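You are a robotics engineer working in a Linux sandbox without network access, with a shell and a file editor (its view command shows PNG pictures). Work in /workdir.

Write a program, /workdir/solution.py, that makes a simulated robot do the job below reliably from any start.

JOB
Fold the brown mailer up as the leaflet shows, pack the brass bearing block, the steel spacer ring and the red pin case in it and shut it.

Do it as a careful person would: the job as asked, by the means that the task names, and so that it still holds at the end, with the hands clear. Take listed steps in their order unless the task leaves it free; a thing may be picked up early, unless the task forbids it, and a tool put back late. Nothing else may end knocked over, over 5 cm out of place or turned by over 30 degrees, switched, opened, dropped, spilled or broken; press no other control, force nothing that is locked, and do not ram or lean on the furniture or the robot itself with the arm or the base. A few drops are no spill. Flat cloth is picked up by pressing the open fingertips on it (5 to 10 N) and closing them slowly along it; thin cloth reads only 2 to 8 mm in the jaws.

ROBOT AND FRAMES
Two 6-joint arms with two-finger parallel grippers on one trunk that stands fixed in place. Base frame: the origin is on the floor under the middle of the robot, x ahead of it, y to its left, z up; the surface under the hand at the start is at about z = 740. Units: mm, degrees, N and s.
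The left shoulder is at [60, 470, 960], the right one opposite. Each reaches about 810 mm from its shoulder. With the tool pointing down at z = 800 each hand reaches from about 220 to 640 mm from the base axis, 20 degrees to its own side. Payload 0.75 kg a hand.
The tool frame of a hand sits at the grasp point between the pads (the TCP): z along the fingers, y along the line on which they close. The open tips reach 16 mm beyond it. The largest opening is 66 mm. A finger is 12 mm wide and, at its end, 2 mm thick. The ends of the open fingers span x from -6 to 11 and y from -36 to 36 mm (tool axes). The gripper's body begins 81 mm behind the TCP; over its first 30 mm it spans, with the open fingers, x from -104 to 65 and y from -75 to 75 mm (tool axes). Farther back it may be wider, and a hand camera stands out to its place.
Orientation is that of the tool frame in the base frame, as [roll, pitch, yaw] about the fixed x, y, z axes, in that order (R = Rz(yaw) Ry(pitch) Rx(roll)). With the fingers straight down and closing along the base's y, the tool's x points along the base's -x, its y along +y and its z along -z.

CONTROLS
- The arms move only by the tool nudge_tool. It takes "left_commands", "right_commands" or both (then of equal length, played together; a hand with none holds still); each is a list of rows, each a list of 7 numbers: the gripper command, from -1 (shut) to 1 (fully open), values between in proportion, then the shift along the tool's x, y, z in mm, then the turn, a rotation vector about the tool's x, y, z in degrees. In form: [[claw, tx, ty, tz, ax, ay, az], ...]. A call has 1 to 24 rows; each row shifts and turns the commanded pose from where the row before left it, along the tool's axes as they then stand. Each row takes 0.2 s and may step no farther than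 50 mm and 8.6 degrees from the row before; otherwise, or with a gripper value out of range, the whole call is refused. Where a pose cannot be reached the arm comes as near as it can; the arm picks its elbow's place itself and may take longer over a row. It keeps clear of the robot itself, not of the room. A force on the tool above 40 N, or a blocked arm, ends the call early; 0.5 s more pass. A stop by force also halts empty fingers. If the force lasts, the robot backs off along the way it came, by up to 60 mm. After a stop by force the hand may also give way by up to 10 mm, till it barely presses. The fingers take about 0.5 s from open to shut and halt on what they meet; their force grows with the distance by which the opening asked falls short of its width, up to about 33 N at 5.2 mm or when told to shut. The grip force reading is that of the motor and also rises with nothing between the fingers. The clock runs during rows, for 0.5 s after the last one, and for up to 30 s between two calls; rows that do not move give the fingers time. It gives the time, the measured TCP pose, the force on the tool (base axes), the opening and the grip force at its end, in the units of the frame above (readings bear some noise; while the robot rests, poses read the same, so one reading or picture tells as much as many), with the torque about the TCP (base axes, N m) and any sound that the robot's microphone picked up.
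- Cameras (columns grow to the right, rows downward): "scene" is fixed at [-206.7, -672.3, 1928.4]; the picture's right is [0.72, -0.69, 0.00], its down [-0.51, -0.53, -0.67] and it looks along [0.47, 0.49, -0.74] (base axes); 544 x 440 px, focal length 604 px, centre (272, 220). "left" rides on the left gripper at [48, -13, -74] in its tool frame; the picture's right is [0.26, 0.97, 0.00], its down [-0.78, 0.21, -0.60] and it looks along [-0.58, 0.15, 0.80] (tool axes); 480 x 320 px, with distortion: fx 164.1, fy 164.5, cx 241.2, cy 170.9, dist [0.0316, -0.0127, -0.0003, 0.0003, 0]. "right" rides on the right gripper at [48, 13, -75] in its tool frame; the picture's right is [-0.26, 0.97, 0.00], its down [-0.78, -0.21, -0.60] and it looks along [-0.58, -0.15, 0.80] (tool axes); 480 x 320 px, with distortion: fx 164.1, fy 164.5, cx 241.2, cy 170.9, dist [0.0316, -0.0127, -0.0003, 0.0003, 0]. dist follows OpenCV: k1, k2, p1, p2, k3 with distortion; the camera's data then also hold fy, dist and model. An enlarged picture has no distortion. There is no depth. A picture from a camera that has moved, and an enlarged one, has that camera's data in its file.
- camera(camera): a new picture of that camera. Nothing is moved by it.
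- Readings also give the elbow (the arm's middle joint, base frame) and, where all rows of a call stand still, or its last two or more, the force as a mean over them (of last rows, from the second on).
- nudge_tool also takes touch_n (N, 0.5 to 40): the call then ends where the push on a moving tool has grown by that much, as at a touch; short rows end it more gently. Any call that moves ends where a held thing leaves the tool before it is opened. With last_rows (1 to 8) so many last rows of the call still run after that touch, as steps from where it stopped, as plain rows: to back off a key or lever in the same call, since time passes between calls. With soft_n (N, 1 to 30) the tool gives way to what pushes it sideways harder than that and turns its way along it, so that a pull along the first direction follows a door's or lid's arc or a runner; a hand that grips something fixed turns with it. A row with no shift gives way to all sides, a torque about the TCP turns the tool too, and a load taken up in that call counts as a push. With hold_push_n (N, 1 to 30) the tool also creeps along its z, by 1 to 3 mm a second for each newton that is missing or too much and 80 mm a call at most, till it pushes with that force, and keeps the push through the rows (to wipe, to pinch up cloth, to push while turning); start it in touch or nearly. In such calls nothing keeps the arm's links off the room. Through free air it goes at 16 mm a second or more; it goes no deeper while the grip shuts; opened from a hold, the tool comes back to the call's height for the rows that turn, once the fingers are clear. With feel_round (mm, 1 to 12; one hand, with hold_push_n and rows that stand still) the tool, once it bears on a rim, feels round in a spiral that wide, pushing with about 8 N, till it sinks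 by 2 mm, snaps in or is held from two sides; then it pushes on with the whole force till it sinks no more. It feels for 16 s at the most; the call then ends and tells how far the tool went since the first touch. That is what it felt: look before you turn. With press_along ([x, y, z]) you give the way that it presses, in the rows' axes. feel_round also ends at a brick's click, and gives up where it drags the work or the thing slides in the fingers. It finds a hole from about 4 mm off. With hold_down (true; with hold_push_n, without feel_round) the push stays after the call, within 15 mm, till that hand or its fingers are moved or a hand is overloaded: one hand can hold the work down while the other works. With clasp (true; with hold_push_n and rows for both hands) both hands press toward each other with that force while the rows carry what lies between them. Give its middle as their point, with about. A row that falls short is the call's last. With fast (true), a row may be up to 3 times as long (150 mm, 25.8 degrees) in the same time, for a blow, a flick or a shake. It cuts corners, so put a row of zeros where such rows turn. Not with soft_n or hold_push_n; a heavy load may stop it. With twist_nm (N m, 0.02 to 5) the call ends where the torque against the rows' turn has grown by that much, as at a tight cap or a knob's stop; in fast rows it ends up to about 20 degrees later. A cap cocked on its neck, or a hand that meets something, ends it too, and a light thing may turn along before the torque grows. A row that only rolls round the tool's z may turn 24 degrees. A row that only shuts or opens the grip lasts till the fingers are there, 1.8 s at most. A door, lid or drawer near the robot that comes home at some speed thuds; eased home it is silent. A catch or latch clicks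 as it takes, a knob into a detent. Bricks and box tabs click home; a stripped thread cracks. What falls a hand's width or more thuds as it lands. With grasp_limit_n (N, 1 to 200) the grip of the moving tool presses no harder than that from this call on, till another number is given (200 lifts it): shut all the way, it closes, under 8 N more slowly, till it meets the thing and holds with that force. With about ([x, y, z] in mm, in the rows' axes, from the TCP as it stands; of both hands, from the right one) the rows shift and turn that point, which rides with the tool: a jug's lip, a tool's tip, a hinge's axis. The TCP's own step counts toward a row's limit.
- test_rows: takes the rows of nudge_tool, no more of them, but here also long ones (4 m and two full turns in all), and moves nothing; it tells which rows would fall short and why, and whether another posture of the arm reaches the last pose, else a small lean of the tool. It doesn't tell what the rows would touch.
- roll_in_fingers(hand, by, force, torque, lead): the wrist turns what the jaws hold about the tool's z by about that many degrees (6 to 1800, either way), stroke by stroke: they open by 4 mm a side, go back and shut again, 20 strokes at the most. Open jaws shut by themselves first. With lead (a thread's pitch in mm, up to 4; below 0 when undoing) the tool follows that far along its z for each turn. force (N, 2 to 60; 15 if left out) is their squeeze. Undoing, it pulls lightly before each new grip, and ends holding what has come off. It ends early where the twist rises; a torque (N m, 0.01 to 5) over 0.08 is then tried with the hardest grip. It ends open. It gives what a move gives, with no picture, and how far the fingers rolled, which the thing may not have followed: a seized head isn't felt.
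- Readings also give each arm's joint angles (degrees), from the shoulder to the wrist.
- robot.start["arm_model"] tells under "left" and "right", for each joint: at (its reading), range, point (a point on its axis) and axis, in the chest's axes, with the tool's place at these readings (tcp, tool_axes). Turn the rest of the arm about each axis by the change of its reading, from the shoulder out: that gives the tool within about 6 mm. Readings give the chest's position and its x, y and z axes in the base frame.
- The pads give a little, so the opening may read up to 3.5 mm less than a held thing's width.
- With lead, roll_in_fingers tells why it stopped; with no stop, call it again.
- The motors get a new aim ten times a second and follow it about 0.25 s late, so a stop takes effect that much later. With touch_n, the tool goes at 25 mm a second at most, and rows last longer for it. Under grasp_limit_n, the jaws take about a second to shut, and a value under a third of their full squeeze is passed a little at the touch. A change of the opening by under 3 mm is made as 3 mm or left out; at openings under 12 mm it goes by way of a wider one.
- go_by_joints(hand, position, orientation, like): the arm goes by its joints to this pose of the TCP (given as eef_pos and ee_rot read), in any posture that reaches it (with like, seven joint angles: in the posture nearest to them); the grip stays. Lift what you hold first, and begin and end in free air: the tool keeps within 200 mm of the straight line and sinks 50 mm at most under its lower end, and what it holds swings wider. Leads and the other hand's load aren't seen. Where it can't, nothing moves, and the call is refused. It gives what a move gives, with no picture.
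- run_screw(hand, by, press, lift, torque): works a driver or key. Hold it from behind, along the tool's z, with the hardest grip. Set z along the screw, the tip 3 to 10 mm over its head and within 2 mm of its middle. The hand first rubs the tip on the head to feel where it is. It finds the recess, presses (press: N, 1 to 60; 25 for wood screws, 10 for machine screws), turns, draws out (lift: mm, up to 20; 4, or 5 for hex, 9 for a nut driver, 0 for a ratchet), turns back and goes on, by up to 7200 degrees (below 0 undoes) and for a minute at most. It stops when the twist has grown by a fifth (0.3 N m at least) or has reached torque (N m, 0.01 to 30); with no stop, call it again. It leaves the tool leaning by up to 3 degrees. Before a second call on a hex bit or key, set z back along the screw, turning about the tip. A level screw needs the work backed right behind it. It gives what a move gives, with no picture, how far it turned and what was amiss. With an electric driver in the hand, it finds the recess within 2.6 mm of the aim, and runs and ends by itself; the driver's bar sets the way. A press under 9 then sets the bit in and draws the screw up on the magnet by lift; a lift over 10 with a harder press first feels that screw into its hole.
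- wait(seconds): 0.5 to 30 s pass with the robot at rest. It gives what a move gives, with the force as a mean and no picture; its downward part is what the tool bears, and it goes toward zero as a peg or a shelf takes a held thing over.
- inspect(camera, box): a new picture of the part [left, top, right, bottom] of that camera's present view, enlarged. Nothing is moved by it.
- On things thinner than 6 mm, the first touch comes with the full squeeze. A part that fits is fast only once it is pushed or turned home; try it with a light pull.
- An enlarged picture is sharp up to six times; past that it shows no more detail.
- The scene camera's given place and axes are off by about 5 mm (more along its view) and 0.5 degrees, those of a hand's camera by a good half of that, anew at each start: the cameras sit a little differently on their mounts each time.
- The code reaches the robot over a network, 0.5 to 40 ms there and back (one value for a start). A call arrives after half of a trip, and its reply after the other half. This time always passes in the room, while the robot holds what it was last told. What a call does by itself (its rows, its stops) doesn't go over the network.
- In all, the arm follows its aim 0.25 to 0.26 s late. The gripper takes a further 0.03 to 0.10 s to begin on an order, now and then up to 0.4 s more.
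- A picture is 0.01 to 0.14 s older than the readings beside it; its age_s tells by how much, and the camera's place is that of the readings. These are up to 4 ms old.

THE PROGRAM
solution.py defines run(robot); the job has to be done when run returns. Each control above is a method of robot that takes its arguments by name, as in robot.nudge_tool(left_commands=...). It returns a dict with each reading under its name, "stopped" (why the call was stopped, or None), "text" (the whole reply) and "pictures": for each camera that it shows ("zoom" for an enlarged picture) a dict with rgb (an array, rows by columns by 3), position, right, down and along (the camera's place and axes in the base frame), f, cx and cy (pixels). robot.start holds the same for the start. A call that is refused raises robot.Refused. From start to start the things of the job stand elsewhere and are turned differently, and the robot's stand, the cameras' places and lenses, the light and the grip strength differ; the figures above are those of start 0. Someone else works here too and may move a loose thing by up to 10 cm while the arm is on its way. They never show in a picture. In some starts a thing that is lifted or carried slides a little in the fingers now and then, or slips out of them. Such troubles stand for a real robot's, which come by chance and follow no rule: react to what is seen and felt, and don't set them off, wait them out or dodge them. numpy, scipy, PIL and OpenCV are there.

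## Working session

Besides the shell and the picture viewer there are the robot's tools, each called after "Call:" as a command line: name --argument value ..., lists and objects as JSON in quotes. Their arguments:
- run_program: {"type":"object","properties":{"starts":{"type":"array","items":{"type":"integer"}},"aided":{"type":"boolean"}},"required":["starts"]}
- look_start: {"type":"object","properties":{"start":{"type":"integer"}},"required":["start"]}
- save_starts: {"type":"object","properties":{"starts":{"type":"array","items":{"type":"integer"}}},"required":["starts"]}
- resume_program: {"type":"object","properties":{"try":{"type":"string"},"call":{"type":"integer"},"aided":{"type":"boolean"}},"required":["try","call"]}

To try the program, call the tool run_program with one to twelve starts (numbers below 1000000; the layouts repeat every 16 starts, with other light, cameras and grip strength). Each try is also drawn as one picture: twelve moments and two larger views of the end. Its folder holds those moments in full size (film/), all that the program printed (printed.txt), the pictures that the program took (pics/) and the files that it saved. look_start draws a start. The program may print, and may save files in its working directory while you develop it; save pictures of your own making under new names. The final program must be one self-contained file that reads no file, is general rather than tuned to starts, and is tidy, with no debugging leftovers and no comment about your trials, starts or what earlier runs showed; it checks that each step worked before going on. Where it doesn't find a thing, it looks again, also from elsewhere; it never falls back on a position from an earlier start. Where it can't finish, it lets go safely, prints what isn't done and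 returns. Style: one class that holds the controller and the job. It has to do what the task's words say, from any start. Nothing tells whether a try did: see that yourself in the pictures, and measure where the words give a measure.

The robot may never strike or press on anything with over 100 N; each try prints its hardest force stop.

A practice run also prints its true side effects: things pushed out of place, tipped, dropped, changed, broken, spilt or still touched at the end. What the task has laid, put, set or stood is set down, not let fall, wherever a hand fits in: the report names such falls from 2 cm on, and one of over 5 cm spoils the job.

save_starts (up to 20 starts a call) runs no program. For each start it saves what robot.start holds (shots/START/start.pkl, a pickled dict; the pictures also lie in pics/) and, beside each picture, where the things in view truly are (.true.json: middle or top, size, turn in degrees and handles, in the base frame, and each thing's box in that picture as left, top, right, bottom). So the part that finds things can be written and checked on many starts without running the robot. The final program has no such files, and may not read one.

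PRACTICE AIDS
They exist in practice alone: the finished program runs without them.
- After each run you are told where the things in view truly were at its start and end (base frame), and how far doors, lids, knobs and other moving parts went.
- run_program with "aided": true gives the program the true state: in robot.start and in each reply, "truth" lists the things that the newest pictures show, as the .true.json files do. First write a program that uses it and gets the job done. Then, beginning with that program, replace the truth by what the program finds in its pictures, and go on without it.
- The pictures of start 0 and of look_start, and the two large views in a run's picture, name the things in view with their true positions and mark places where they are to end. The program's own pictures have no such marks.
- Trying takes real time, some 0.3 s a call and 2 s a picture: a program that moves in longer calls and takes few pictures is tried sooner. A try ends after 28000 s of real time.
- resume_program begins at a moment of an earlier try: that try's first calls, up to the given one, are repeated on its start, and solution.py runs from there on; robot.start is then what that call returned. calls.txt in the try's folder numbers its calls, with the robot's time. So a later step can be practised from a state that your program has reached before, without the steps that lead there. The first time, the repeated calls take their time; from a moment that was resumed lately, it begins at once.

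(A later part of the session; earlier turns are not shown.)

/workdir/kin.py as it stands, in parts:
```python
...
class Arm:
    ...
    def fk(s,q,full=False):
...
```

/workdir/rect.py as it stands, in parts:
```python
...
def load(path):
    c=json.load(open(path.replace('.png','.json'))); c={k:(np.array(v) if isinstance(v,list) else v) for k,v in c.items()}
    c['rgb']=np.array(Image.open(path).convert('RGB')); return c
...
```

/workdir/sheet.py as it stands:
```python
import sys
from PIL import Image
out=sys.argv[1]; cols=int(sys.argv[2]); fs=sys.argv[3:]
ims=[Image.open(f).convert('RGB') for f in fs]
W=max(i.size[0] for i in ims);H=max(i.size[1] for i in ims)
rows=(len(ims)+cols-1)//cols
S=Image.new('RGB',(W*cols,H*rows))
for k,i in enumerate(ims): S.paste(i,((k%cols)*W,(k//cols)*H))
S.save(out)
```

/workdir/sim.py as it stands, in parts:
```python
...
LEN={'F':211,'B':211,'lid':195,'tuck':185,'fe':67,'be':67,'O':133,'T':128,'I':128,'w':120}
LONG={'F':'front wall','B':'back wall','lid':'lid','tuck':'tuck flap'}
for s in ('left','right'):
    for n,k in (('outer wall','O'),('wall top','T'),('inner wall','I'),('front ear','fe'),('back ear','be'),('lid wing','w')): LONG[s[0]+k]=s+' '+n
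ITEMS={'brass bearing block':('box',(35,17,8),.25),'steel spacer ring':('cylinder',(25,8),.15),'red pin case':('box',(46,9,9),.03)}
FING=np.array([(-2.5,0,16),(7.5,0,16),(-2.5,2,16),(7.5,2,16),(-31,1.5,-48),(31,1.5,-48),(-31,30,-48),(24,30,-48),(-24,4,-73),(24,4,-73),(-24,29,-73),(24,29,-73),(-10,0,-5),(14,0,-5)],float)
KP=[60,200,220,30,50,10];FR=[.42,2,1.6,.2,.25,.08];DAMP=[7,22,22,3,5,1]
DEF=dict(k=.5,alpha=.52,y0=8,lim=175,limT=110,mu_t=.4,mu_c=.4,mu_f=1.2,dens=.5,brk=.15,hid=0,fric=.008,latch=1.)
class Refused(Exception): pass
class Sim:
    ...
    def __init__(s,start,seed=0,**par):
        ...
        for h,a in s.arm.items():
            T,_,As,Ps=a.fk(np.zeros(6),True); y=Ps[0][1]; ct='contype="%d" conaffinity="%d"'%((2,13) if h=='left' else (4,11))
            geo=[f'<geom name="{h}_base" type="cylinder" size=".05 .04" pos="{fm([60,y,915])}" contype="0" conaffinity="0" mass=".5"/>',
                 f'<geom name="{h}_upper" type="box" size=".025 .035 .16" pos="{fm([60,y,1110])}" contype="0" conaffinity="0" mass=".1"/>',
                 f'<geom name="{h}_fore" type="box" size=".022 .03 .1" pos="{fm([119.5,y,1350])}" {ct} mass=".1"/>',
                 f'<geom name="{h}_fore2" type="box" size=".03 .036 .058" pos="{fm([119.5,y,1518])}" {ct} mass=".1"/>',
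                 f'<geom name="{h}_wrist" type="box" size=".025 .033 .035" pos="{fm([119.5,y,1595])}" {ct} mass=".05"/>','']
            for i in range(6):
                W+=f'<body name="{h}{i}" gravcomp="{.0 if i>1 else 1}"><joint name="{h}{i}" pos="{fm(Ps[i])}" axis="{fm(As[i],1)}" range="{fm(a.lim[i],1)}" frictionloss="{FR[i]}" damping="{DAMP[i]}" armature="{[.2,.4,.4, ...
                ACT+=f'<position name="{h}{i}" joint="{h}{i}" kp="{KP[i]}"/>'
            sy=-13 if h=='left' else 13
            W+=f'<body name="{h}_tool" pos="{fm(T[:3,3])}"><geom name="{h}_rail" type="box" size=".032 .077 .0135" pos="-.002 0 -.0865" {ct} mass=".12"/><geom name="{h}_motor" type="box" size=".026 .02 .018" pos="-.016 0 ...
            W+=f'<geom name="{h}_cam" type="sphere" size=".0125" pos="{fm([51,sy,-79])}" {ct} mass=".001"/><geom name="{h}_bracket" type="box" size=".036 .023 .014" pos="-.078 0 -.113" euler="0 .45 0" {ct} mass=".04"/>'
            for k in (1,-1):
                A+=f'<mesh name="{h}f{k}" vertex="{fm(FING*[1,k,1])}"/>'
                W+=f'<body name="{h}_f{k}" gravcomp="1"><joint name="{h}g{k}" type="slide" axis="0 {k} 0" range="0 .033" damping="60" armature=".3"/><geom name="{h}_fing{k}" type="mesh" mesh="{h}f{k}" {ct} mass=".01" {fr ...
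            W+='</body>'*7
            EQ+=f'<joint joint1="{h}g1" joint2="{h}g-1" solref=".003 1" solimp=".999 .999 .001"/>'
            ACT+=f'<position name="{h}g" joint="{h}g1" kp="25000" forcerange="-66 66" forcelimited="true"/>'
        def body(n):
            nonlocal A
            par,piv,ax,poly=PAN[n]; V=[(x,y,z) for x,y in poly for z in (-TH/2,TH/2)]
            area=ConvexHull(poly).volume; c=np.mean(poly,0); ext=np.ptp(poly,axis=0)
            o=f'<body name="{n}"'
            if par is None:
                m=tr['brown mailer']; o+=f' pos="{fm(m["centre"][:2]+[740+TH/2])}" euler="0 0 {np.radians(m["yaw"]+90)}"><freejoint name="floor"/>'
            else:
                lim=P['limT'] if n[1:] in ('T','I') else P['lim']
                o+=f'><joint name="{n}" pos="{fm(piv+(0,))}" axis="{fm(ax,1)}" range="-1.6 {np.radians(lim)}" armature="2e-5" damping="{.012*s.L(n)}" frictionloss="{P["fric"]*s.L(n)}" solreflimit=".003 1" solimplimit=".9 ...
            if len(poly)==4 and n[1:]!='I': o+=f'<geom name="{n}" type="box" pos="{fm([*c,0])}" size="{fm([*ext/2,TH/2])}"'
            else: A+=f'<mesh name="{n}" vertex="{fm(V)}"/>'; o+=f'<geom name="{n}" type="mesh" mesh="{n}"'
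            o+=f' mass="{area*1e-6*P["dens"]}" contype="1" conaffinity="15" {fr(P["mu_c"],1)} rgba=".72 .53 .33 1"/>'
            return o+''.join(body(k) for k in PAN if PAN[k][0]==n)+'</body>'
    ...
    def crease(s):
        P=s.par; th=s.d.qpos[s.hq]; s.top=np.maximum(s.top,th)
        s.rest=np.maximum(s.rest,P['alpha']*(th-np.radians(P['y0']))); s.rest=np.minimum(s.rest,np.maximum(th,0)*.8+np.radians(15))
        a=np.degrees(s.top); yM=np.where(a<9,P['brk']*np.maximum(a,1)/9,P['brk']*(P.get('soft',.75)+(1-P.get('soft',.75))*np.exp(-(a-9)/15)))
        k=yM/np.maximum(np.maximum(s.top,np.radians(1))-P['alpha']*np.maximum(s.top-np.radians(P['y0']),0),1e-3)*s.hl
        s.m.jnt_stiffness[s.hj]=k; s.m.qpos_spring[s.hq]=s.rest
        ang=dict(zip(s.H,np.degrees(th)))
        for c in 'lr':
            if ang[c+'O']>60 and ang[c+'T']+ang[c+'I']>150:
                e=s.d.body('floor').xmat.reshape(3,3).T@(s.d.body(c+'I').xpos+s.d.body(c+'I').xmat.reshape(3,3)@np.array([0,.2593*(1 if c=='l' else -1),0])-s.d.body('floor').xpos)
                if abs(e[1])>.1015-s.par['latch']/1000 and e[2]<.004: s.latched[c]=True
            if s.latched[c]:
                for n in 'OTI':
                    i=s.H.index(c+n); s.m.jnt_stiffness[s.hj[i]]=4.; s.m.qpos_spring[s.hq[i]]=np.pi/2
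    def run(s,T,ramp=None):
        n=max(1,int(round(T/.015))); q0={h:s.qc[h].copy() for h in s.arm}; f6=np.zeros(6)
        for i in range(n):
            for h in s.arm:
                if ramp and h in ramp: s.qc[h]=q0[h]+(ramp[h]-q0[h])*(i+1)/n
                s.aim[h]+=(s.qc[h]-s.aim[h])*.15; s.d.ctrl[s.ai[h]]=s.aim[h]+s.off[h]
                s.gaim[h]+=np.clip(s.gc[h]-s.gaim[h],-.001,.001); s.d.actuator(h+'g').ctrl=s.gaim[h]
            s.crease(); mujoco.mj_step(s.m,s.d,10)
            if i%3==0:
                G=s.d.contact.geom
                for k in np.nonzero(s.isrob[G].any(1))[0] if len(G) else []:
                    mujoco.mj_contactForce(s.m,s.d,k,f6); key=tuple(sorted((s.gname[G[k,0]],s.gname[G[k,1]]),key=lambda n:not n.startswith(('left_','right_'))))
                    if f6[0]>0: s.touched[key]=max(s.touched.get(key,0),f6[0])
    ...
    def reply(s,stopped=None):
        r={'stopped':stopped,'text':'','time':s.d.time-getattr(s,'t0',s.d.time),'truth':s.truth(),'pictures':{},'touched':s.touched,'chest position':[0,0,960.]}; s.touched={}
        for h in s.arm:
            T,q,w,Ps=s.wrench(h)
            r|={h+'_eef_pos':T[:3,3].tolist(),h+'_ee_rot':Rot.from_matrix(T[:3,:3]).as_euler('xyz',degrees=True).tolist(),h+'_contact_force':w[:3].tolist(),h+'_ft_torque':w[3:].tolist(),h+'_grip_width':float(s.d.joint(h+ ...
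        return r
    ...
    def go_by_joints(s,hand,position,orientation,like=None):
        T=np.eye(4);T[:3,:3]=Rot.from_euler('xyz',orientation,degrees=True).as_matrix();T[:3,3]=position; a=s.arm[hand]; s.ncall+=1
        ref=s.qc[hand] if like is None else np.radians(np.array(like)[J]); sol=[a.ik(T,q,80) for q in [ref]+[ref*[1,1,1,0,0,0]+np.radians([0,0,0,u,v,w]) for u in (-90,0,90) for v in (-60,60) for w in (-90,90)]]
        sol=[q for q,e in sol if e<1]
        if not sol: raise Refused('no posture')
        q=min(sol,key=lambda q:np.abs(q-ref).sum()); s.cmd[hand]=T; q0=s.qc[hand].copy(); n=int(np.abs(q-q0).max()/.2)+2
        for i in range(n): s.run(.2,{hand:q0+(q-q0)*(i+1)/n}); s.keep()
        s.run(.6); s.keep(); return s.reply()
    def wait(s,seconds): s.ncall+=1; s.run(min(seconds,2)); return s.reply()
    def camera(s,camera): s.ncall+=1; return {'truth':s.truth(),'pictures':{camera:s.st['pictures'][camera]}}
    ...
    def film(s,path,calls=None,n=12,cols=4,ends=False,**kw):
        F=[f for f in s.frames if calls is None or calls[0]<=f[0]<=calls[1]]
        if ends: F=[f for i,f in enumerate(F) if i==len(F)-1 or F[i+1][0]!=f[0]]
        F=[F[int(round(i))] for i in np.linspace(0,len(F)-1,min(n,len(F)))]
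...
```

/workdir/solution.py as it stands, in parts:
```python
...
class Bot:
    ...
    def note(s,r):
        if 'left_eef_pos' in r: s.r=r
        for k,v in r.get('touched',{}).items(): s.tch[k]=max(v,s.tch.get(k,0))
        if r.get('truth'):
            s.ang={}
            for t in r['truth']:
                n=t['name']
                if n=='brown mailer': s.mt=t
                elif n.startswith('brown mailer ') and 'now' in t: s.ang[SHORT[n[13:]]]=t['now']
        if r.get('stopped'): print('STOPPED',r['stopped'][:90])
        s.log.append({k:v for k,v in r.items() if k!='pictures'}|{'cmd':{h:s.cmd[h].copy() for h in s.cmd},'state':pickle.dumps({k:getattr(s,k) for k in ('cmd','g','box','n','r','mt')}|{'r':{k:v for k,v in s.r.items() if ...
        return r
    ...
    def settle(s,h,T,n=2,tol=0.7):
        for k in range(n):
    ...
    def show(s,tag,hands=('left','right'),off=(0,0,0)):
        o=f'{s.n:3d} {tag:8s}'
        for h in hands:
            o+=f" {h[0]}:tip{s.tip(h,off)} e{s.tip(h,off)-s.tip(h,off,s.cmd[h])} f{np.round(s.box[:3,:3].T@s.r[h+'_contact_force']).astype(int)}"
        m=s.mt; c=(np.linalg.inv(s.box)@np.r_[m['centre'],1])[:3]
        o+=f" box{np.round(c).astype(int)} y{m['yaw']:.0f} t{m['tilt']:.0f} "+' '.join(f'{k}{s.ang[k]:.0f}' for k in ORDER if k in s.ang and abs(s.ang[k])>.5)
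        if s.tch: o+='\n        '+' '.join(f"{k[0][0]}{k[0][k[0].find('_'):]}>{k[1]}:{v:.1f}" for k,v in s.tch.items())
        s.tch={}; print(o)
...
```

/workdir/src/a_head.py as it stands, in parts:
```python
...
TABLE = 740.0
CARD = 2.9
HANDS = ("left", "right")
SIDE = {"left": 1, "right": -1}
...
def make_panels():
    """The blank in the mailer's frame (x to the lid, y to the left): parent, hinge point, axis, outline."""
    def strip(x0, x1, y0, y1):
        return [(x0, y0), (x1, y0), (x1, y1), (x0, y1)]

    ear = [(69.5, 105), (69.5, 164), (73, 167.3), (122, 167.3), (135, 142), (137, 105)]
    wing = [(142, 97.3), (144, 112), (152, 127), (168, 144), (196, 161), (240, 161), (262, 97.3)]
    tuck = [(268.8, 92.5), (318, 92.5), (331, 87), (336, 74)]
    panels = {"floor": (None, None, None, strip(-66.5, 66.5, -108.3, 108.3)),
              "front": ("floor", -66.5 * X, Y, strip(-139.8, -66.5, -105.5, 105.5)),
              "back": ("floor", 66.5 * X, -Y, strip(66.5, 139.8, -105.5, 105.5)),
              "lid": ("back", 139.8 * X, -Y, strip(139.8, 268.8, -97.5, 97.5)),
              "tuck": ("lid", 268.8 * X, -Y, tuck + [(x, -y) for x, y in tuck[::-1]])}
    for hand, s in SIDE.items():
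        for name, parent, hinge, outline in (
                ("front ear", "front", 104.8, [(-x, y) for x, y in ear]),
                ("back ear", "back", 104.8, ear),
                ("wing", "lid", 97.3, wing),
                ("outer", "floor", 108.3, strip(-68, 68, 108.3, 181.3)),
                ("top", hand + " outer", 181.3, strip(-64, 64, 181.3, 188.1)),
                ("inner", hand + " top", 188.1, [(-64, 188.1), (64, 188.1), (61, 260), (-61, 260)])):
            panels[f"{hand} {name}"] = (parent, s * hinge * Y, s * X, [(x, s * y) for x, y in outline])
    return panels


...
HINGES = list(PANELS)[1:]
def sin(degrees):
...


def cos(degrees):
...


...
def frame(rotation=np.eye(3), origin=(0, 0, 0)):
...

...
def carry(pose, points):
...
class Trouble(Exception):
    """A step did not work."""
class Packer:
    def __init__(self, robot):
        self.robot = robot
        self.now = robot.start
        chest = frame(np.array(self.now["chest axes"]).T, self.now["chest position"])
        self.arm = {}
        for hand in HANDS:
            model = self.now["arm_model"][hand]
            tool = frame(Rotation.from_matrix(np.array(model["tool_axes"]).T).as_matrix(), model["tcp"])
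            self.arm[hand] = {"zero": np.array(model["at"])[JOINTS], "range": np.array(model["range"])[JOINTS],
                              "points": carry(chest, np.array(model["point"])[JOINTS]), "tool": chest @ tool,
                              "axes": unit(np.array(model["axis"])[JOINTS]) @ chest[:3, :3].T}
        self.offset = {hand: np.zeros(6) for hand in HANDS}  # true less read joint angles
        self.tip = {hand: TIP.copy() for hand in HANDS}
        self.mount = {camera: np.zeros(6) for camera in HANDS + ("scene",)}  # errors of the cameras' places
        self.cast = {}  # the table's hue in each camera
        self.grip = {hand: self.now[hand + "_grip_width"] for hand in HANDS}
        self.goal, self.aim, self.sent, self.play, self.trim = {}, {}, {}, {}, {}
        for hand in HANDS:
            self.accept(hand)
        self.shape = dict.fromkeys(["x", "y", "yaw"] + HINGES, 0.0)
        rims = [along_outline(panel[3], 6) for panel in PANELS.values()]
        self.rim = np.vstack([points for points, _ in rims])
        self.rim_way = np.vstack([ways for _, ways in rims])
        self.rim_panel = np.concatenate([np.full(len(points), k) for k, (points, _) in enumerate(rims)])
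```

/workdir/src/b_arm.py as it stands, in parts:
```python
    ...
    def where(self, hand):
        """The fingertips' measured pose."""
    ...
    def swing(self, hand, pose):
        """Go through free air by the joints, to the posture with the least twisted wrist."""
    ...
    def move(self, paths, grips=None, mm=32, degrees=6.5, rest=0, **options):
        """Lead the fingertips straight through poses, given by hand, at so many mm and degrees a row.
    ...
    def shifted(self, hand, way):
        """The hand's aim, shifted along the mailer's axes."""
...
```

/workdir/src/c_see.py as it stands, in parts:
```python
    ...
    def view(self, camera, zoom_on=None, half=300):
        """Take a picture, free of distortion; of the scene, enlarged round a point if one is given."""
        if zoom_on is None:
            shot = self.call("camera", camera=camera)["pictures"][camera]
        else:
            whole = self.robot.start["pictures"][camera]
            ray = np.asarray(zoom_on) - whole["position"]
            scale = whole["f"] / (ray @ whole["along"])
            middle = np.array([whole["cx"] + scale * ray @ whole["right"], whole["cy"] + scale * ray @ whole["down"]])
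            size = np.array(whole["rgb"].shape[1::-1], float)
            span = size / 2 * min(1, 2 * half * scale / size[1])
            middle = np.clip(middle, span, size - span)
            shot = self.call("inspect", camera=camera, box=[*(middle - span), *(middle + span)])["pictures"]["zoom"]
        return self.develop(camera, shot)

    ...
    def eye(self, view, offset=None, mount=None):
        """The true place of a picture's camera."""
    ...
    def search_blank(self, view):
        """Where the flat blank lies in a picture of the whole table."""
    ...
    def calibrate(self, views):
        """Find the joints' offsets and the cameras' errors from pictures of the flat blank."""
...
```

```bash
cd /workdir && python3 - <<'EOF'
import re
s=open('src/a_head.py').read()
s=s.replace('''        self.cast = {}''','''        self.overview = robot.start["pictures"]["scene"]
        self.cast = {}''')
open('src/a_head.py','w').write(s)
s=open('src/c_see.py').read()
s=s.replace('whole = self.robot.start["pictures"][camera]','whole = self.overview')
open('src/c_see.py','w').write(s)
s=open('sim.py').read()
s=s.replace('gravcomp="{.0 if i>1 else 1}"','gravcomp="1"').replace('<body name="{h}_tool" pos','<body name="{h}_tool" gravcomp="1" pos')
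s=s.replace('FR=[.42,2,1.6,.2,.25,.08]','FR=[.3,2.1,1.9,.17,.17,.066]')
s=s.replace('s.d.ctrl[s.ai[h]]=s.aim[h]+s.off[h]','''s.d.ctrl[s.ai[h]]=s.aim[h]+s.off[h]+sag[h]''')
s=s.replace('''f6=np.zeros(6)
''','''f6=np.zeros(6); sag={}
        for h,a in s.arm.items():
            T_,_,As,Ps=a.fk((ramp or {}).get(h,s.qc[h]),True); v=np.array([0,.16,.21,.58,.41,.3])/100*(As*np.cross([0,0,1],T_[:3,3]-110*T_[:3,2]-Ps)).sum(1); v[1]+=.0019*As[1]@np.cross([0,0,1],Ps[2]-Ps[1]); sag[h]=np.radians(v)
''')
s=s.replace("'chest position':[0,0,960.]","'chest position':[0,0,960.],'chest axes':np.eye(3).tolist()")
s=s.replace("lim=175,limT=110","lim=143,limT=143").replace("brk=.15","brk=.45")
s=s.replace("""s.rest=np.maximum(s.rest,P['alpha']*(th-np.radians(P['y0'])));""","""s.rest=np.maximum(s.rest,.52*th-np.radians(6.3)); s.rest+=np.maximum(.62*th-np.radians(6)-s.rest,0)*.015/3;""")
s=s.replace("""        a=np.degrees(s.top); yM=np.where(a<9,P['brk']*np.maximum(a,1)/9,P['brk']*(P.get('soft',.75)+(1-P.get('soft',.75))*np.exp(-(a-9)/15)))
        k=yM/np.maximum(np.maximum(s.top,np.radians(1))-P['alpha']*np.maximum(s.top-np.radians(P['y0']),0),1e-3)*s.hl
""","""        a=np.degrees(s.top); k=np.maximum(P['k'],P['brk']/np.radians(np.maximum(.48*a+6.3,10)))*s.hl
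""").replace("brk=.45","brk=.3")
s=s.replace("FING=np.array([(-2.5,0,16),(7.5,0,16),(-2.5,2,16),(7.5,2,16)","FING=np.array([(-2.5,0,16),(7.5,0,16),(-2.5,1.2,16),(7.5,1.2,16)")
s=s.replace("def wait(s,seconds): s.ncall+=1; s.run(min(seconds,2))","def wait(s,seconds): s.ncall+=1; s.run(min(seconds,8))")
s=s.replace("if not sol: raise Refused('no posture')","if not sol: raise Refused('no posture')")
open('sim.py','w').write(s)
EOF
cat > src/wrap.py <<'EOF'

import pickle, sys, traceback
np.set_printoptions(precision=1,suppress=True,linewidth=250)
_LOG=open('log.txt','w') if not REPLICA else sys.stdout
def print(*a):
    _LOG.write(' '.join(str(x) for x in a)+'\n'); _LOG.flush()
TRUE={'front wall':'front','back wall':'back','lid':'lid','tuck flap':'tuck'}
SHORT={'front':'F','back':'B','lid':'lid','tuck':'tk'}
for _s in HANDS:
    for _n,_m,_k in (('outer wall','outer','O'),('wall top','top','T'),('inner wall','inner','I'),('front ear','front ear','fe'),('back ear','back ear','be'),('lid wing','wing','w')):
        TRUE[_s+' '+_n]=_s+' '+_m; SHORT[_s+' '+_m]=_s[0]+_k
class Dev(Packer):
    VERB=1
    def __init__(s,robot):
        key=(round(robot.start.get('time',-1),1),)+tuple(np.round(robot.start.get('left_eef_pos',[0])))
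        s.marks={}; s.views=[]
        if STATES:
            k=min(STATES,key=lambda k:np.abs(np.array(k[1:])-key[1:]).sum()+abs(k[0]-key[0])); s.__dict__.update(pickle.loads(STATES[k])); s.robot=robot; s.now=robot.start
            s.overview['rgb']=np.zeros(s.overview['rgb'],np.uint8)
        else:
            s.n=0; s.true={}; s.things={}; s.tch={}; s.tilt=0; s.miss=0; s.stage='start'; super().__init__(robot); s.note(robot.start)
    def note(s,r):
        for k,v in r.get('touched',{}).items(): s.tch[k]=max(v,s.tch.get(k,0))
        for t in r.get('truth') or []:
            n=t['name']
            if n=='brown mailer': s.true.update(x=t['centre'][0],y=t['centre'][1],yaw=(t['yaw']+90+180)%360-180); s.tilt=t['tilt']; s.lift=t['centre'][2]-741.4
            elif n.startswith('brown mailer ') and 'now' in t: s.true[TRUE[n[13:]]]=t['now']
            elif 'centre' in t: s.things[n]=t
        if r.get('stopped'): print('STOPPED',r['stopped'][:150])
        for k in r:
            if 'sound' in k or 'heard' in k: print('   SOUND',s.n,k,r[k])
    def note_miss(s,hand,miss): s.miss=max(s.miss,miss)
    def call(s,c,**a):
        r=super().call(c,**a); s.n+=1; s.note(r); return r
    def mark(s,name):
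        s.call('wait',seconds=.5); s.stage=name
        if REPLICA: print('MARK',name,s.n); return
        d={k:v for k,v in s.__dict__.items() if k not in ('robot','marks','now','views')}; d['overview']=dict(d['overview'],rgb=d['overview']['rgb'].shape)
        s.marks[name]=(s.n,(round(s.now['time'],1),)+tuple(float(v) for v in np.round(s.now['left_eef_pos'])),pickle.dumps(d)); pickle.dump(s.marks,open('marks.pkl','wb')); print('MARK',name,s.n,'t',s.now['time'])
    def fmt(s,d): return ' '.join(f'{SHORT[k]}{d[k]:.0f}' for k in HINGES if abs(d.get(k,0))>1.5)
    def show(s,tag,*hands):
        o=f'{s.n:3d} {tag:9s}'; B=np.linalg.inv(s.box)
        for h in hands:
            p=carry(B,s.where(h)[:3,3]); o+=f" {h[0]}{p.round().astype(int)} e{p-carry(B,s.aim[h][:3,3])} f{np.round(B[:3,:3]@s.now[h+'_contact_force']).astype(int)}".replace('  ',' ').replace('[ ','[')
        if 'x' in s.true:
            c=carry(B,[s.true['x'],s.true['y'],0]); o+=f" box({c[0]:.0f},{c[1]:.0f},{s.true['yaw']-s.shape['yaw']:.0f})"+(f' tilt{s.tilt:.0f}' if s.tilt>1.5 else '')+' '+s.fmt(s.true)
        if s.miss>1: o+=f' MISS{s.miss:.0f}'
        if s.tch: o+='\n        '+' '.join(f"{k[0][0]}{k[0][k[0].find('_'):]}>{k[1]}:{v:.1f}" for k,v in s.tch.items())
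        s.tch={}; s.miss=0; print(o)
    def snap(s,half=200,at=(0,0,40)):
        if not REPLICA: s.view('scene',carry(s.box,at),half)
    def peek(s,*cams):
        if not REPLICA:
            for c in cams: s.call('camera',camera=c)
    def fit_mailer(s,views,**k):
        d=super().fit_mailer(views,**k)
        print(f'{s.n:3d} fit',' '.join(f"{SHORT.get(n,n)} {s.shape[n]:.0f}({s.shape[n]-s.true.get(n,np.nan):+.0f}~{d[n]:.0f})" for n in d)); return d
    if REPLICA:
        def survey(s): s.shape.update(s.true); s.retire(*HANDS)
        def look(s,*a,**k):
            s.retire(*HANDS); s.shape.update(s.true); return {n:.1 for n in s.shape}
def run(robot):
    b=Dev(robot)
    try: experiment(b)
    except Exception: print(traceback.format_exc()[-900:])
    print('time',b.now['time'])
    return b if REPLICA else None
EOF
cat > src/d_job.py <<'EOF'
    # ------------------------------------------------------- basic handlings

    def standby(self, hand):
        """The pose, beside and above the mailer, from which a hand's camera looks at it."""
        s = SIDE[hand]
        place = (np.clip(self.shape["x"] + 20, 330, 450), self.shape["y"] + 280 * s, TABLE + 200)
        return self.pose(place, (0, 0.65 * s, 0.75), x=-Z, within=np.eye(4))

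    def retire(self, *hands):
        self.move({hand: self.standby(hand) for hand in hands}, dict.fromkeys(hands, 66))

    def look(self, **spreads):
        """Stand back and measure the mailer's place and the named hinges."""
        self.retire(*HANDS)
        views = [self.view("scene", carry(self.box, (60, 0, 30)))] + [self.view(hand) for hand in HANDS]
        return self.fit_mailer(views, **spreads)

    def survey(self):
        """Find the flat blank, and use it to gauge the arms and the cameras."""
        for hand, s in SIDE.items():
            self.swing(hand, self.pose((320, 480 * s, 1020), Z, x=-X, within=np.eye(4)))
        found = self.search_blank(self.view("scene"))
        if not found:
            raise Trouble("the blank is not to be seen")
        self.shape.update(found)
        views = [self.view("scene", carry(self.box, (80, 0, 0)), 310)]
        self.fit_mailer(views)
        centre = frame(origin=(max(self.shape["x"], 290), self.shape["y"], TABLE))
        for point, back, x in (((70, 210, 170), (0, 0.15, 1), -X), ((160, 150, 120), (0.4, 0.7, 0.65), -X),
                               ((30, 210, 110), (0, 1, 0.8), -X), ((90, 170, 130), (0, 0.55, 0.85), Y),
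                               ((70, 150, 140), (-0.4, 0.2, 0.9), (1, 1, 0))):
            self.move({hand: self.pose(np.multiply(point, (1, s, 1)), np.multiply(back, (1, s, 1)),
                                       x=np.multiply(x, (1, s, 1)), within=centre) for hand, s in SIDE.items()}, rest=1)
            views += [self.view(hand) for hand in HANDS]
        self.calibrate(views)

    def resting(self, hand, pose, height):
        """A pose shifted up or down till the fingertips' lowest corner is at a height over the table."""
        half = self.grip[hand] / 2 + 1.5
        lowest = carry(pose, [(x, y, 0) for x in (-5, 5) for y in (-half, half)])[:, 2].min()
        return frame(origin=(TABLE + height - lowest) * Z) @ pose

    def hold(self, hand, x, y, lean=30, press=4.5, above=60):
        """Press the mailer down with both open fingertips."""
        s = SIDE[hand]
        pose = self.pose((x, y, 0), (0, s * sin(lean), cos(lean)), x=s * Y)
        self.move({hand: [self.resting(hand, pose, CARD + height) for height in (above, 7)]}, {hand: 66})
        self.settle(hand, within=1.5)
        self.move({hand: self.resting(hand, pose, CARD - press)}, mm=4)

    def let_go(self, *hands, height=60):
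        self.move({hand: self.shifted(hand, height * Z) for hand in hands})

    def slide(self, hand, x, y, yaw):
        """Drag the mailer to a place under two fingertips."""
        self.hold(hand, 0, 30 * SIDE[hand], press=3)
        start, grasp = dict(self.shape), np.linalg.inv(self.box) @ self.aim[hand]
        path = []
        for share in np.linspace(0, 1, 5)[1:]:
            self.shape.update({k: start[k] + share * (v - start[k]) for k, v in (("x", x), ("y", y), ("yaw", yaw))})
            path.append(self.box @ grasp)
        self.move({hand: path}, mm=12, degrees=3)
        self.let_go(hand)

EOF
cat > build.py <<'EOF'
import sys,pickle,glob
PARTS=sorted(glob.glob('src/[a-y]_*.py'))
def source(exp,states=None,replica=False):
    return ''.join(open(p).read() for p in PARTS)+f'\nSTATES={states!r}\nREPLICA={replica}\n'+open('src/wrap.py').read()+open(exp).read()
if __name__=='__main__':
    st={}
    for a in sys.argv[2:]:
        r,m=a.split(':')
        for d in sorted(glob.glob(f'runs/{r}*')):
            M=pickle.load(open(d+'/marks.pkl','rb'))
            if m in M: n,k,blob=M[m]; st[k]=blob; print(d[5:],'call',n)
    open('solution.py','w').write(source(sys.argv[1],st or None))
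EOF
cat > rs.py <<'EOF'
import sys,time,warnings; warnings.filterwarnings('ignore')
from sim import *
from build import source
def runsim(exp,start,seed=0,**par):
    g={}; exec(compile(source(exp,None,True),'src','exec'),g); S=Sim(start,seed,**par); t=time.time(); b=g['run'](S); print('real',round(time.time()-t,1)); return S,b
if __name__=='__main__':
    kw=eval('dict(%s)'%(sys.argv[3] if len(sys.argv)>3 else '')); fk=eval('dict(%s)'%(sys.argv[4] if len(sys.argv)>4 else ''))
    S,b=runsim(sys.argv[1],int(sys.argv[2]),**kw); S.film('pics/f.png',**fk)
EOF
cat > last.sh <<'EOF'
n=$(ls runs | sort | tail -1 | cut -c1-3)
for d in runs/${n}_*; do echo "== $d"; cat $d/log.txt $d/printed.txt | cut -c1-240 | tail -${3:-200}; done
python3 sheet.py pics/a.png ${1:-3} $(for d in runs/${n}_*; do ls $d/pics/*.png | grep -v /000_ | tail -${2:-9}; done) 2>/dev/null
EOF
cat > dev/x1.py <<'EOF'
def experiment(b):
    b.survey(); b.show('survey'); print(b.offset,b.tip)
    b.retire(*HANDS); b.peek('scene')
    h='left' if b.shape['y']>0 else 'right'
    b.hold(h,0,30*SIDE[h],press=3); b.show('hold',h); b.let_go(h)
    b.slide(h,295,0,0); b.show('slid',h)
    b.look(); b.show('look'); b.mark('A')
EOF
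python3 rs.py dev/x1.py 0 && python3 build.py dev/x1.py
```

```text
  1 survey    box(-0,0,0) 
{'left': array([0., 0., 0., 0., 0., 0.]), 'right': array([0., 0., 0., 0., 0., 0.])} {'left': array([ 2.5,  0. , 16. ]), 'right': array([ 2.5,  0. , 16. ])}
  7 hold      l[0 30 5] e[-0.4 -0.2 2.9] f[-6 1 12] box(0,-0,0) 
        l_fing1>floor:4.5 l_fing-1>floor:3.2
 12 slid      l[1 29 64] e[0.9 -0.9 2.1] f[-1 3 -6] box(11,68,-26) 
        l_fing1>floor:7.2 l_fing-1>floor:30.4
 13 look      box(-0,0,0) 
MARK A 14
time 20.190000000000733
real 2.5
```

Call:
run_program --starts '[0,3,2]' --aided true

```text
start 0: the program ran to its end; ended at 38 s after 33 calls; force stops 0; side effects: none; picture: runs/012_start0/film.png
truly, at the start (base frame, mm): brown mailer middle [324.0, 143.0, 741.0], turned -124.0 degrees; brass bearing block middle [541.0, -389.0, 748.0], turned 105.0 degrees; brown mailer inside top [327.0, 141.0, 743.0], turned -124.0 degrees; steel spacer ring middle [658.0, 450.0, 748.0], turned 159.0 degrees; red pin case middle [645.0, 238.0, 749.0], turned -63.0 degrees; brown mailer right back ear middle [331.0, -26.0, 741.0], turned to 0.0 degrees (shut 90.0, open 0.0); brown mailer right lid wing middle [423.0, -76.0, 741.0], turned to 0.0 degrees (shut 90.0, open 0.0); brown mailer right outer wall middle [242.0, 23.0, 741.0], turned to -0.0 degrees (shut 90.0, open 0.0); brown mailer back wall middle [409.0, 85.0, 741.0], turned to -0.0 degrees (shut 90.0, open 0.0); brown mailer right wall top middle [219.0, -9.0, 741.0], turned to 0.0 degrees (shut 90.0, open 0.0); brown mailer lid middle [492.0, 28.0, 741.0], turned to -0.0 degrees (shut 90.0, open 0.0); brown mailer right inner wall middle [197.0, -42.0, 741.0], turned to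 0.0 degrees (shut 90.0, open 0.0); brown mailer left front ear middle [316.0, 312.0, 741.0], turned to -0.0 degrees (shut 90.0, open 0.0); brown mailer left outer wall middle [406.0, 263.0, 741.0], turned to 0.0 degrees (shut 90.0, open 0.0); brown mailer left wall top middle [428.0, 296.0, 741.0], turned to 0.0 degrees (shut 90.0, open 0.0); brown mailer left inner wall middle [450.0, 328.0, 741.0], turned to 0.0 degrees (shut 90.0, open 0.0)
truly, at the end (base frame, mm): brown mailer middle [308.0, 83.0, 741.0], turned -118.0 degrees; brass bearing block middle [541.0, -389.0, 748.0], turned 105.0 degrees; brown mailer inside top [311.0, 81.0, 743.0], turned -118.0 degrees; steel spacer ring middle [658.0, 450.0, 748.0], turned 159.0 degrees; red pin case middle [645.0, 238.0, 749.0], turned -63.0 degrees; brown mailer left front ear middle [281.0, 250.0, 742.0], turned to 0.2 degrees (shut 90.0, open 0.0); brown mailer left wall top middle [394.0, 246.0, 742.0], turned to -0.0 degrees (shut 90.0, open 0.0); brown mailer left inner wall middle [413.0, 281.0, 742.0], turned to 0.0 degrees (shut 90.0, open 0.0); brown mailer left outer wall middle [376.0, 211.0, 742.0], turned to 0.0 degrees (shut 90.0, open 0.0); brown mailer left back ear middle [461.0, 155.0, 742.0], turned to 0.0 degrees (shut 90.0, open 0.0); brown mailer right lid wing middle [431.0, -123.0, 742.0], turned to 0.1 degrees (shut 90.0, open 0.0); brown mailer front wall middle [217.0, 131.0, 742.0], turned to 0.1 degrees (shut 90.0, open 0.0); brown mailer right back ear middle [335.0, -84.0, 742.0], turned to 0.0 degrees (shut 90.0, open 0.0); brown mailer right inner wall middle [203.0, -115.0, 742.0], turned to 0.0 degrees (shut 90.0, open 0.0); brown mailer right wall top middle [221.0, -80.0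, 742.0], turned to -0.0 degrees (shut 90.0, open 0.0); brown mailer right outer wall middle [240.0, -45.0, 742.0], turned to 0.0 degrees (shut 90.0, open 0.0)
truly, parts that move: brown mailer right back ear turns from 90 (shut) to 0 (open) degrees: 0 at the start, 0 to 0 on the way, 0 at the end; brown mailer right lid wing turns from 90 (shut) to 0 (open) degrees: 0 at the start, 0 to 0.1 on the way, 0.1 at the end; brown mailer right outer wall turns from 90 (shut) to 0 (open) degrees: -0 at the start, -0 to -0 on the way, 0 at the end; brown mailer back wall turns from 90 (shut) to 0 (open) degrees: -0 at the start, -0 to -0 on the way, 0 at the end; brown mailer right wall top turns from 90 (shut) to 0 (open) degrees: 0 at the start, 0 to 0 on the way, -0 at the end; brown mailer lid turns from 90 (shut) to 0 (open) degrees: -0 at the start, -0 to -0 on the way, 0 at the end; brown mailer right inner wall turns from 90 (shut) to 0 (open) degrees: 0 at the start, 0 to 0 on the way, 0 at the end; brown mailer left front ear turns from 90 (shut) to 0 (open) degrees: -0 at the start, -0 to 0.2 on the way, 0.2 at the end

start 3: the program ran to its end; ended at 40 s after 38 calls; force stops 0; side effects: none; picture: runs/012_start3/film.png
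truly, at the start (base frame, mm): brown mailer middle [302.0, -67.0, 741.0], turned -84.0 degrees; brass bearing block middle [427.0, -286.0, 748.0], turned -148.0 degrees; brown mailer inside top [306.0, -67.0, 743.0], turned -84.0 degrees; steel spacer ring middle [440.0, 223.0, 748.0], turned -63.0 degrees; red pin case middle [658.0, 313.0, 749.0], turned 143.0 degrees; brown mailer left wall top middle [282.0, 117.0, 741.0], turned to 0.0 degrees (shut 90.0, open 0.0); brown mailer left outer wall middle [286.0, 77.0, 741.0], turned to 0.0 degrees (shut 90.0, open 0.0); brown mailer left back ear middle [388.0, 78.0, 741.0], turned to 0.0 degrees (shut 90.0, open 0.0); brown mailer left inner wall middle [278.0, 156.0, 741.0], turned to 0.0 degrees (shut 90.0, open 0.0); brown mailer right back ear middle [417.0, -190.0, 741.0], turned to 0.0 degrees (shut 90.0, open 0.0); brown mailer right outer wall middle [317.0, -211.0, 741.0], turned to -0.0 degrees (shut 90.0, open 0.0); brown mailer right wall top middle [322.0, -251.0, 741.0], turned to 0.0 degrees (shut 90.0, open 0.0); brown mailer right inner wall middle [326.0, -290.0, 741.0], turned to 0.0 degrees (shut 90.0, open 0.0); brown mailer left front ear middle [186.0, 56.0, 741.0], turned to -0.0 degrees (shut 90.0, open 0.0); brown mailer back wall middle [404.0, -56.0, 741.0], turned to -0.0 degrees (shut 90.0, open 0.0); brown mailer right lid wing middle [519.0, -169.0, 741.0], turned to 0.0 degrees (shut 90.0, open 0.0)
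truly, at the end (base frame, mm): brown mailer middle [299.0, -14.0, 742.0], turned -88.0 degrees; brass bearing block middle [427.0, -286.0, 748.0], turned -148.0 degrees; brown mailer inside top [303.0, -14.0, 743.0], turned -88.0 degrees; steel spacer ring middle [440.0, 223.0, 748.0], turned -63.0 degrees; red pin case middle [658.0, 313.0, 749.0], turned 143.0 degrees; brown mailer right inner wall middle [305.0, -238.0, 742.0], turned to -0.0 degrees (shut 90.0, open 0.0); brown mailer left inner wall middle [293.0, 210.0, 742.0], turned to 0.0 degrees (shut 90.0, open 0.0); brown mailer right wall top middle [304.0, -199.0, 742.0], turned to -0.0 degrees (shut 90.0, open 0.0); brown mailer left wall top middle [294.0, 171.0, 742.0], turned to 0.0 degrees (shut 90.0, open 0.0); brown mailer right outer wall middle [303.0, -159.0, 742.0], turned to 0.0 degrees (shut 90.0, open 0.0); brown mailer right back ear middle [405.0, -146.0, 742.0], turned to 0.1 degrees (shut 90.0, open 0.0); brown mailer left outer wall middle [295.0, 131.0, 742.0], turned to 0.0 degrees (shut 90.0, open 0.0); brown mailer left back ear middle [397.0, 124.0, 742.0], turned to 0.0 degrees (shut 90.0, open 0.0); brown mailer right front ear middle [201.0, -152.0, 742.0], turned to 0.0 degrees (shut 90.0, open 0.0); brown mailer left front ear middle [193.0, 118.0, 742.0], turned to 0.1 degrees (shut 90.0, open 0.0); brown mailer right lid wing middle [508.0, -132.0, 742.0], turned to 0.0 degrees (shut 90.0, open 0.0)
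truly, parts that move: brown mailer left wall top turns from 90 (shut) to 0 (open) degrees: 0 at the start, 0 to 0 on the way, 0 at the end; brown mailer left outer wall turns from 90 (shut) to 0 (open) degrees: 0 at the start, 0 to 0 on the way, 0 at the end; brown mailer left back ear turns from 90 (shut) to 0 (open) degrees: 0 at the start, 0 to 0 on the way, 0 at the end; brown mailer left inner wall turns from 90 (shut) to 0 (open) degrees: 0 at the start, 0 to 0 on the way, 0 at the end; brown mailer right back ear turns from 90 (shut) to 0 (open) degrees: 0 at the start, 0 to 0.1 on the way, 0.1 at the end; brown mailer right outer wall turns from 90 (shut) to 0 (open) degrees: -0 at the start, -0 to -0 on the way, 0 at the end; brown mailer right wall top turns from 90 (shut) to 0 (open) degrees: 0 at the start, 0 to 0 on the way, -0 at the end; brown mailer right inner wall turns from 90 (shut) to 0 (open) degrees: 0 at the start, 0 to 0 on the way, -0 at the end

start 2: the program ran to its end; ended at 39 s after 36 calls; force stops 0; side effects: none; picture: runs/012_start2/film.png
truly, at the start (base frame, mm): brown mailer middle [292.0, -37.0, 741.0], turned -118.0 degrees; brass bearing block middle [581.0, -330.0, 748.0], turned 175.0 degrees; brown mailer inside top [296.0, -39.0, 743.0], turned -118.0 degrees; steel spacer ring middle [439.0, 245.0, 748.0], turned -135.0 degrees; red pin case middle [506.0, 344.0, 749.0], turned 64.0 degrees; brown mailer back wall middle [383.0, -85.0, 741.0], turned to -0.0 degrees (shut 90.0, open 0.0); brown mailer left inner wall middle [396.0, 161.0, 741.0], turned to 0.0 degrees (shut 90.0, open 0.0); brown mailer lid middle [473.0, -132.0, 741.0], turned to -0.0 degrees (shut 90.0, open 0.0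); brown mailer right back ear middle [319.0, -204.0, 741.0], turned to 0.0 degrees (shut 90.0, open 0.0); brown mailer right lid wing middle [416.0, -243.0, 741.0], turned to 0.0 degrees (shut 90.0, open 0.0); brown mailer left wall top middle [378.0, 126.0, 741.0], turned to 0.0 degrees (shut 90.0, open 0.0); brown mailer left outer wall middle [359.0, 91.0, 741.0], turned to 0.0 degrees (shut 90.0, open 0.0); brown mailer left front ear middle [265.0, 130.0, 741.0], turned to -0.0 degrees (shut 90.0, open 0.0); brown mailer right outer wall middle [225.0, -166.0, 741.0], turned to -0.0 degrees (shut 90.0, open 0.0); brown mailer tuck flap middle [560.0, -178.0, 741.0], turned to -0.0 degrees (shut 90.0, open 0.0); brown mailer right wall top middle [206.0, -201.0, 741.0], turned to 0.0 degrees (shut 90.0, open 0.0)
truly, at the end (base frame, mm): brown mailer middle [301.0, -21.0, 742.0], turned -118.0 degrees; brass bearing block middle [581.0, -330.0, 748.0], turned 175.0 degrees; brown mailer inside top [304.0, -23.0, 743.0], turned -118.0 degrees; steel spacer ring middle [439.0, 245.0, 748.0], turned -135.0 degrees; red pin case middle [506.0, 344.0, 749.0], turned 64.0 degrees; brown mailer right back ear middle [328.0, -188.0, 742.0], turned to 0.0 degrees (shut 90.0, open 0.0); brown mailer right lid wing middle [424.0, -227.0, 742.0], turned to 0.0 degrees (shut 90.0, open 0.0); brown mailer left inner wall middle [405.0, 177.0, 742.0], turned to -0.0 degrees (shut 90.0, open 0.0); brown mailer right inner wall middle [196.0, -220.0, 742.0], turned to -0.0 degrees (shut 90.0, open 0.0); brown mailer left front ear middle [274.0, 146.0, 742.0], turned to 0.0 degrees (shut 90.0, open 0.0); brown mailer right wall top middle [214.0, -185.0, 742.0], turned to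 -0.0 degrees (shut 90.0, open 0.0); brown mailer left wall top middle [387.0, 142.0, 742.0], turned to 0.0 degrees (shut 90.0, open 0.0); brown mailer right outer wall middle [233.0, -150.0, 742.0], turned to 0.0 degrees (shut 90.0, open 0.0); brown mailer left outer wall middle [368.0, 107.0, 742.0], turned to 0.0 degrees (shut 90.0, open 0.0); brown mailer back wall middle [392.0, -70.0, 742.0], turned to -0.0 degrees (shut 90.0, open 0.0); brown mailer lid middle [482.0, -117.0, 742.0], turned to 0.0 degrees (shut 90.0, open 0.0)
truly, parts that move: brown mailer back wall turns from 90 (shut) to 0 (open) degrees: -0 at the start, -0 to -0 on the way, -0 at the end; brown mailer left inner wall turns from 90 (shut) to 0 (open) degrees: 0 at the start, 0 to 0 on the way, -0 at the end; brown mailer lid turns from 90 (shut) to 0 (open) degrees: -0 at the start, -0 to -0 on the way, 0 at the end; brown mailer right back ear turns from 90 (shut) to 0 (open) degrees: 0 at the start, 0 to 0 on the way, 0 at the end; brown mailer right lid wing turns from 90 (shut) to 0 (open) degrees: 0 at the start, 0 to 0 on the way, 0 at the end; brown mailer left wall top turns from 90 (shut) to 0 (open) degrees: 0 at the start, 0 to 0 on the way, 0 at the end; brown mailer left outer wall turns from 90 (shut) to 0 (open) degrees: 0 at the start, 0 to 0 on the way, 0 at the end; brown mailer left front ear turns from 90 (shut) to 0 (open) degrees: -0 at the start, -0 to -0 on the way, 0 at the end
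```

```bash
cd /workdir && bash last.sh 3 3
```

```text
== runs/012_start0
  4 fit x 324(-0~0) y 130(-13~0) yaw -35(-1~0)
 19 survey    box(-2,-2,-0) 
{'left': array([-1. , -0. ,  0. ,  1.9, -0.2, -2.5]), 'right': array([ 1. ,  0.4, -0.2, -2.9, -1. , -0. ])} {'left': array([ 2.6,  0.4, 16.5]), 'right': array([ 2. ,  2.9, 17.6])}
 23 hold      l[2 29 6] e[1.7 -0.8 3.3] f[-7 1 8] box(-1,-3,-0) 
 28 slid      l[1 28 64] e[1.5 -2.3 1.7] f[2 -2 -5] box(13,83,-28) 
 32 fit x 311(+3~0) y 84(+1~0) yaw -28(+0~0)
 32 look      box(-2,-2,-0) 
MARK A 33 t 38.0
time 38.0
== runs/012_start2
  4 fit x 291(-1~0) y -44(-7~0) yaw -28(+0~0)
 19 survey    box(-3,-3,-1) 
{'left': array([-0.7,  0.3, -0.5,  1.1,  0.6,  0.7]), 'right': array([ 0.2, -0.3,  0.2,  1. , -1.6, -2.9])} {'left': array([ 3.5, -0.2, 15.1]), 'right': array([ 2.6, -0.2, 14.8])}
 23 hold      r[0 -27  7] e[-0.3 3.2 4.4] f[0 -6 7] box(-3,-1,-1) 
 31 slid      r[2 -27 63] e[2.3 2.6 0.8] f[0 0 -6] box(6,-21,-28) 
 35 fit x 305(+4~0) y -20(+1~0) yaw -28(+0~0)
 35 look      box(-3,-3,-0) 
MARK A 36 t 39.2
time 39.2
== runs/012_start3
  4 fit x 300(-2~0) y -74(-7~0) yaw 6(+0~0)
 19 survey    box(0,3,1) 
{'left': array([ 1.1, -0.1,  0. , -1. , -2.3,  1.3]), 'right': array([-0.7,  0.2, -0.3, -1.4,  2.2,  1.7])} {'left': array([ 4.1,  0.4, 16.7]), 'right': array([ 3.9,  1.8, 17.8])}
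 26 hold      r[0 -29  6] e[-0.3 0.8 3.8] f[-5 -4 11] box(0,4,1) 
 33 slid      r[0 -29 67] e[0.3 1.4 4.7] f[3 2 -6] box(4,-14,2) 
 37 fit x 300(+1~0) y -17(-3~0) yaw 1(-1~0)
 37 look      box(-1,3,1) 
MARK A 38 t 40.0
time 40.0
```

```bash
cd /workdir && python3 - <<'EOF'
s=open('src/d_job.py').read()
i=s.index('    def slide(')
s=s[:i]+'''    def slide(self, x, y, yaw, span=200, press=3):
        """Drag the mailer to a place under the shut fingertips of both hands."""
        poses = {hand: self.pose((0, span * s, 0), (0, s * sin(20), cos(20)), x=s * Y) for hand, s in SIDE.items()}
        self.grip = dict.fromkeys(HANDS, 4)
        self.move({hand: [self.resting(hand, poses[hand], CARD + height) for height in (60, 7)] for hand in HANDS})
        self.settle(*HANDS, within=1.5)
        self.move({hand: self.resting(hand, poses[hand], CARD - press) for hand in HANDS}, mm=4)
        self.show('down', *HANDS)
        start, grasps = dict(self.shape), {hand: np.linalg.inv(self.box) @ self.aim[hand] for hand in HANDS}
        for share in np.linspace(0, 1, 5)[1:]:
            self.shape.update({k: start[k] + share * (v - start[k]) for k, v in (("x", x), ("y", y), ("yaw", yaw))})
            self.move({hand: self.box @ grasps[hand] for hand in HANDS}, mm=12, degrees=3)
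            self.show('drag', *HANDS)
        self.let_go(*HANDS)

'''
open('src/d_job.py','w').write(s)
EOF
cat > dev/x2.py <<'EOF'
def experiment(b):
    b.peek('scene'); b.slide(295,0,0,span=170); b.look(); b.mark('A')
EOF
python3 build.py dev/x2.py 012:A
```

```text
012_start0 call 33
012_start2 call 36
012_start3 call 38
```

Call:
resume_program --try "012_start2" --call 36 --aided true

```text
start 2: the program ran to its end; ended at 54 s after 16 calls; force stops 0; side effects: none; picture: runs/013_start2/film.png
truly, at the start (base frame, mm): brown mailer middle [292.0, -37.0, 741.0], turned -118.0 degrees; brass bearing block middle [581.0, -330.0, 748.0], turned 175.0 degrees; brown mailer inside top [296.0, -39.0, 743.0], turned -118.0 degrees; steel spacer ring middle [439.0, 245.0, 748.0], turned -135.0 degrees; red pin case middle [506.0, 344.0, 749.0], turned 64.0 degrees; brown mailer back wall middle [383.0, -85.0, 741.0], turned to -0.0 degrees (shut 90.0, open 0.0); brown mailer left inner wall middle [396.0, 161.0, 741.0], turned to 0.0 degrees (shut 90.0, open 0.0); brown mailer lid middle [473.0, -132.0, 741.0], turned to -0.0 degrees (shut 90.0, open 0.0); brown mailer right back ear middle [319.0, -204.0, 741.0], turned to 0.0 degrees (shut 90.0, open 0.0); brown mailer right lid wing middle [416.0, -243.0, 741.0], turned to 0.0 degrees (shut 90.0, open 0.0); brown mailer left wall top middle [378.0, 126.0, 741.0], turned to 0.0 degrees (shut 90.0, open 0.0); brown mailer left outer wall middle [359.0, 91.0, 741.0], turned to 0.0 degrees (shut 90.0, open 0.0); brown mailer left front ear middle [265.0, 130.0, 741.0], turned to -0.0 degrees (shut 90.0, open 0.0); brown mailer right outer wall middle [225.0, -166.0, 741.0], turned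 to -0.0 degrees (shut 90.0, open 0.0); brown mailer tuck flap middle [560.0, -178.0, 741.0], turned to -0.0 degrees (shut 90.0, open 0.0); brown mailer right wall top middle [206.0, -201.0, 741.0], turned to 0.0 degrees (shut 90.0, open 0.0)
truly, at the end (base frame, mm): brown mailer middle [301.0, -21.0, 742.0], turned -118.0 degrees; brass bearing block middle [581.0, -330.0, 748.0], turned 175.0 degrees; brown mailer inside top [304.0, -23.0, 743.0], turned -118.0 degrees; steel spacer ring middle [439.0, 245.0, 748.0], turned -135.0 degrees; red pin case middle [506.0, 344.0, 749.0], turned 64.0 degrees; brown mailer right back ear middle [328.0, -188.0, 742.0], turned to 0.0 degrees (shut 90.0, open 0.0); brown mailer right lid wing middle [424.0, -227.0, 742.0], turned to 0.0 degrees (shut 90.0, open 0.0); brown mailer left inner wall middle [405.0, 177.0, 742.0], turned to -0.0 degrees (shut 90.0, open 0.0); brown mailer left front ear middle [274.0, 146.0, 742.0], turned to 0.0 degrees (shut 90.0, open 0.0); brown mailer left wall top middle [387.0, 142.0, 742.0], turned to 0.0 degrees (shut 90.0, open 0.0); brown mailer right inner wall middle [196.0, -220.0, 742.0], turned to -0.0 degrees (shut 90.0, open 0.0); brown mailer right wall top middle [214.0, -185.0, 742.0], turned to -0.0 degrees (shut 90.0, open 0.0); brown mailer left outer wall middle [368.0, 107.0, 742.0], turned to 0.0 degrees (shut 90.0, open 0.0); brown mailer right outer wall middle [233.0, -150.0, 742.0], turned to 0.0 degrees (shut 90.0, open 0.0); brown mailer lid middle [482.0, -117.0, 742.0], turned to 0.0 degrees (shut 90.0, open 0.0); brown mailer back wall middle [392.0, -70.0, 742.0], turned to -0.0 degrees (shut 90.0, open 0.0)
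truly, parts that move: brown mailer back wall turns from 90 (shut) to 0 (open) degrees: -0 at the start, -0 to -0 on the way, -0 at the end; brown mailer left inner wall turns from 90 (shut) to 0 (open) degrees: 0 at the start, 0 to 0 on the way, -0 at the end; brown mailer lid turns from 90 (shut) to 0 (open) degrees: -0 at the start, -0 to -0 on the way, 0 at the end; brown mailer right back ear turns from 90 (shut) to 0 (open) degrees: 0 at the start, 0 to 0 on the way, 0 at the end; brown mailer right lid wing turns from 90 (shut) to 0 (open) degrees: 0 at the start, 0 to 0 on the way, 0 at the end; brown mailer left wall top turns from 90 (shut) to 0 (open) degrees: 0 at the start, 0 to 0 on the way, 0 at the end; brown mailer left outer wall turns from 90 (shut) to 0 (open) degrees: 0 at the start, 0 to 0 on the way, 0 at the end; brown mailer left front ear turns from 90 (shut) to 0 (open) degrees: -0 at the start, -0 to -0 on the way, 0 at the end
```

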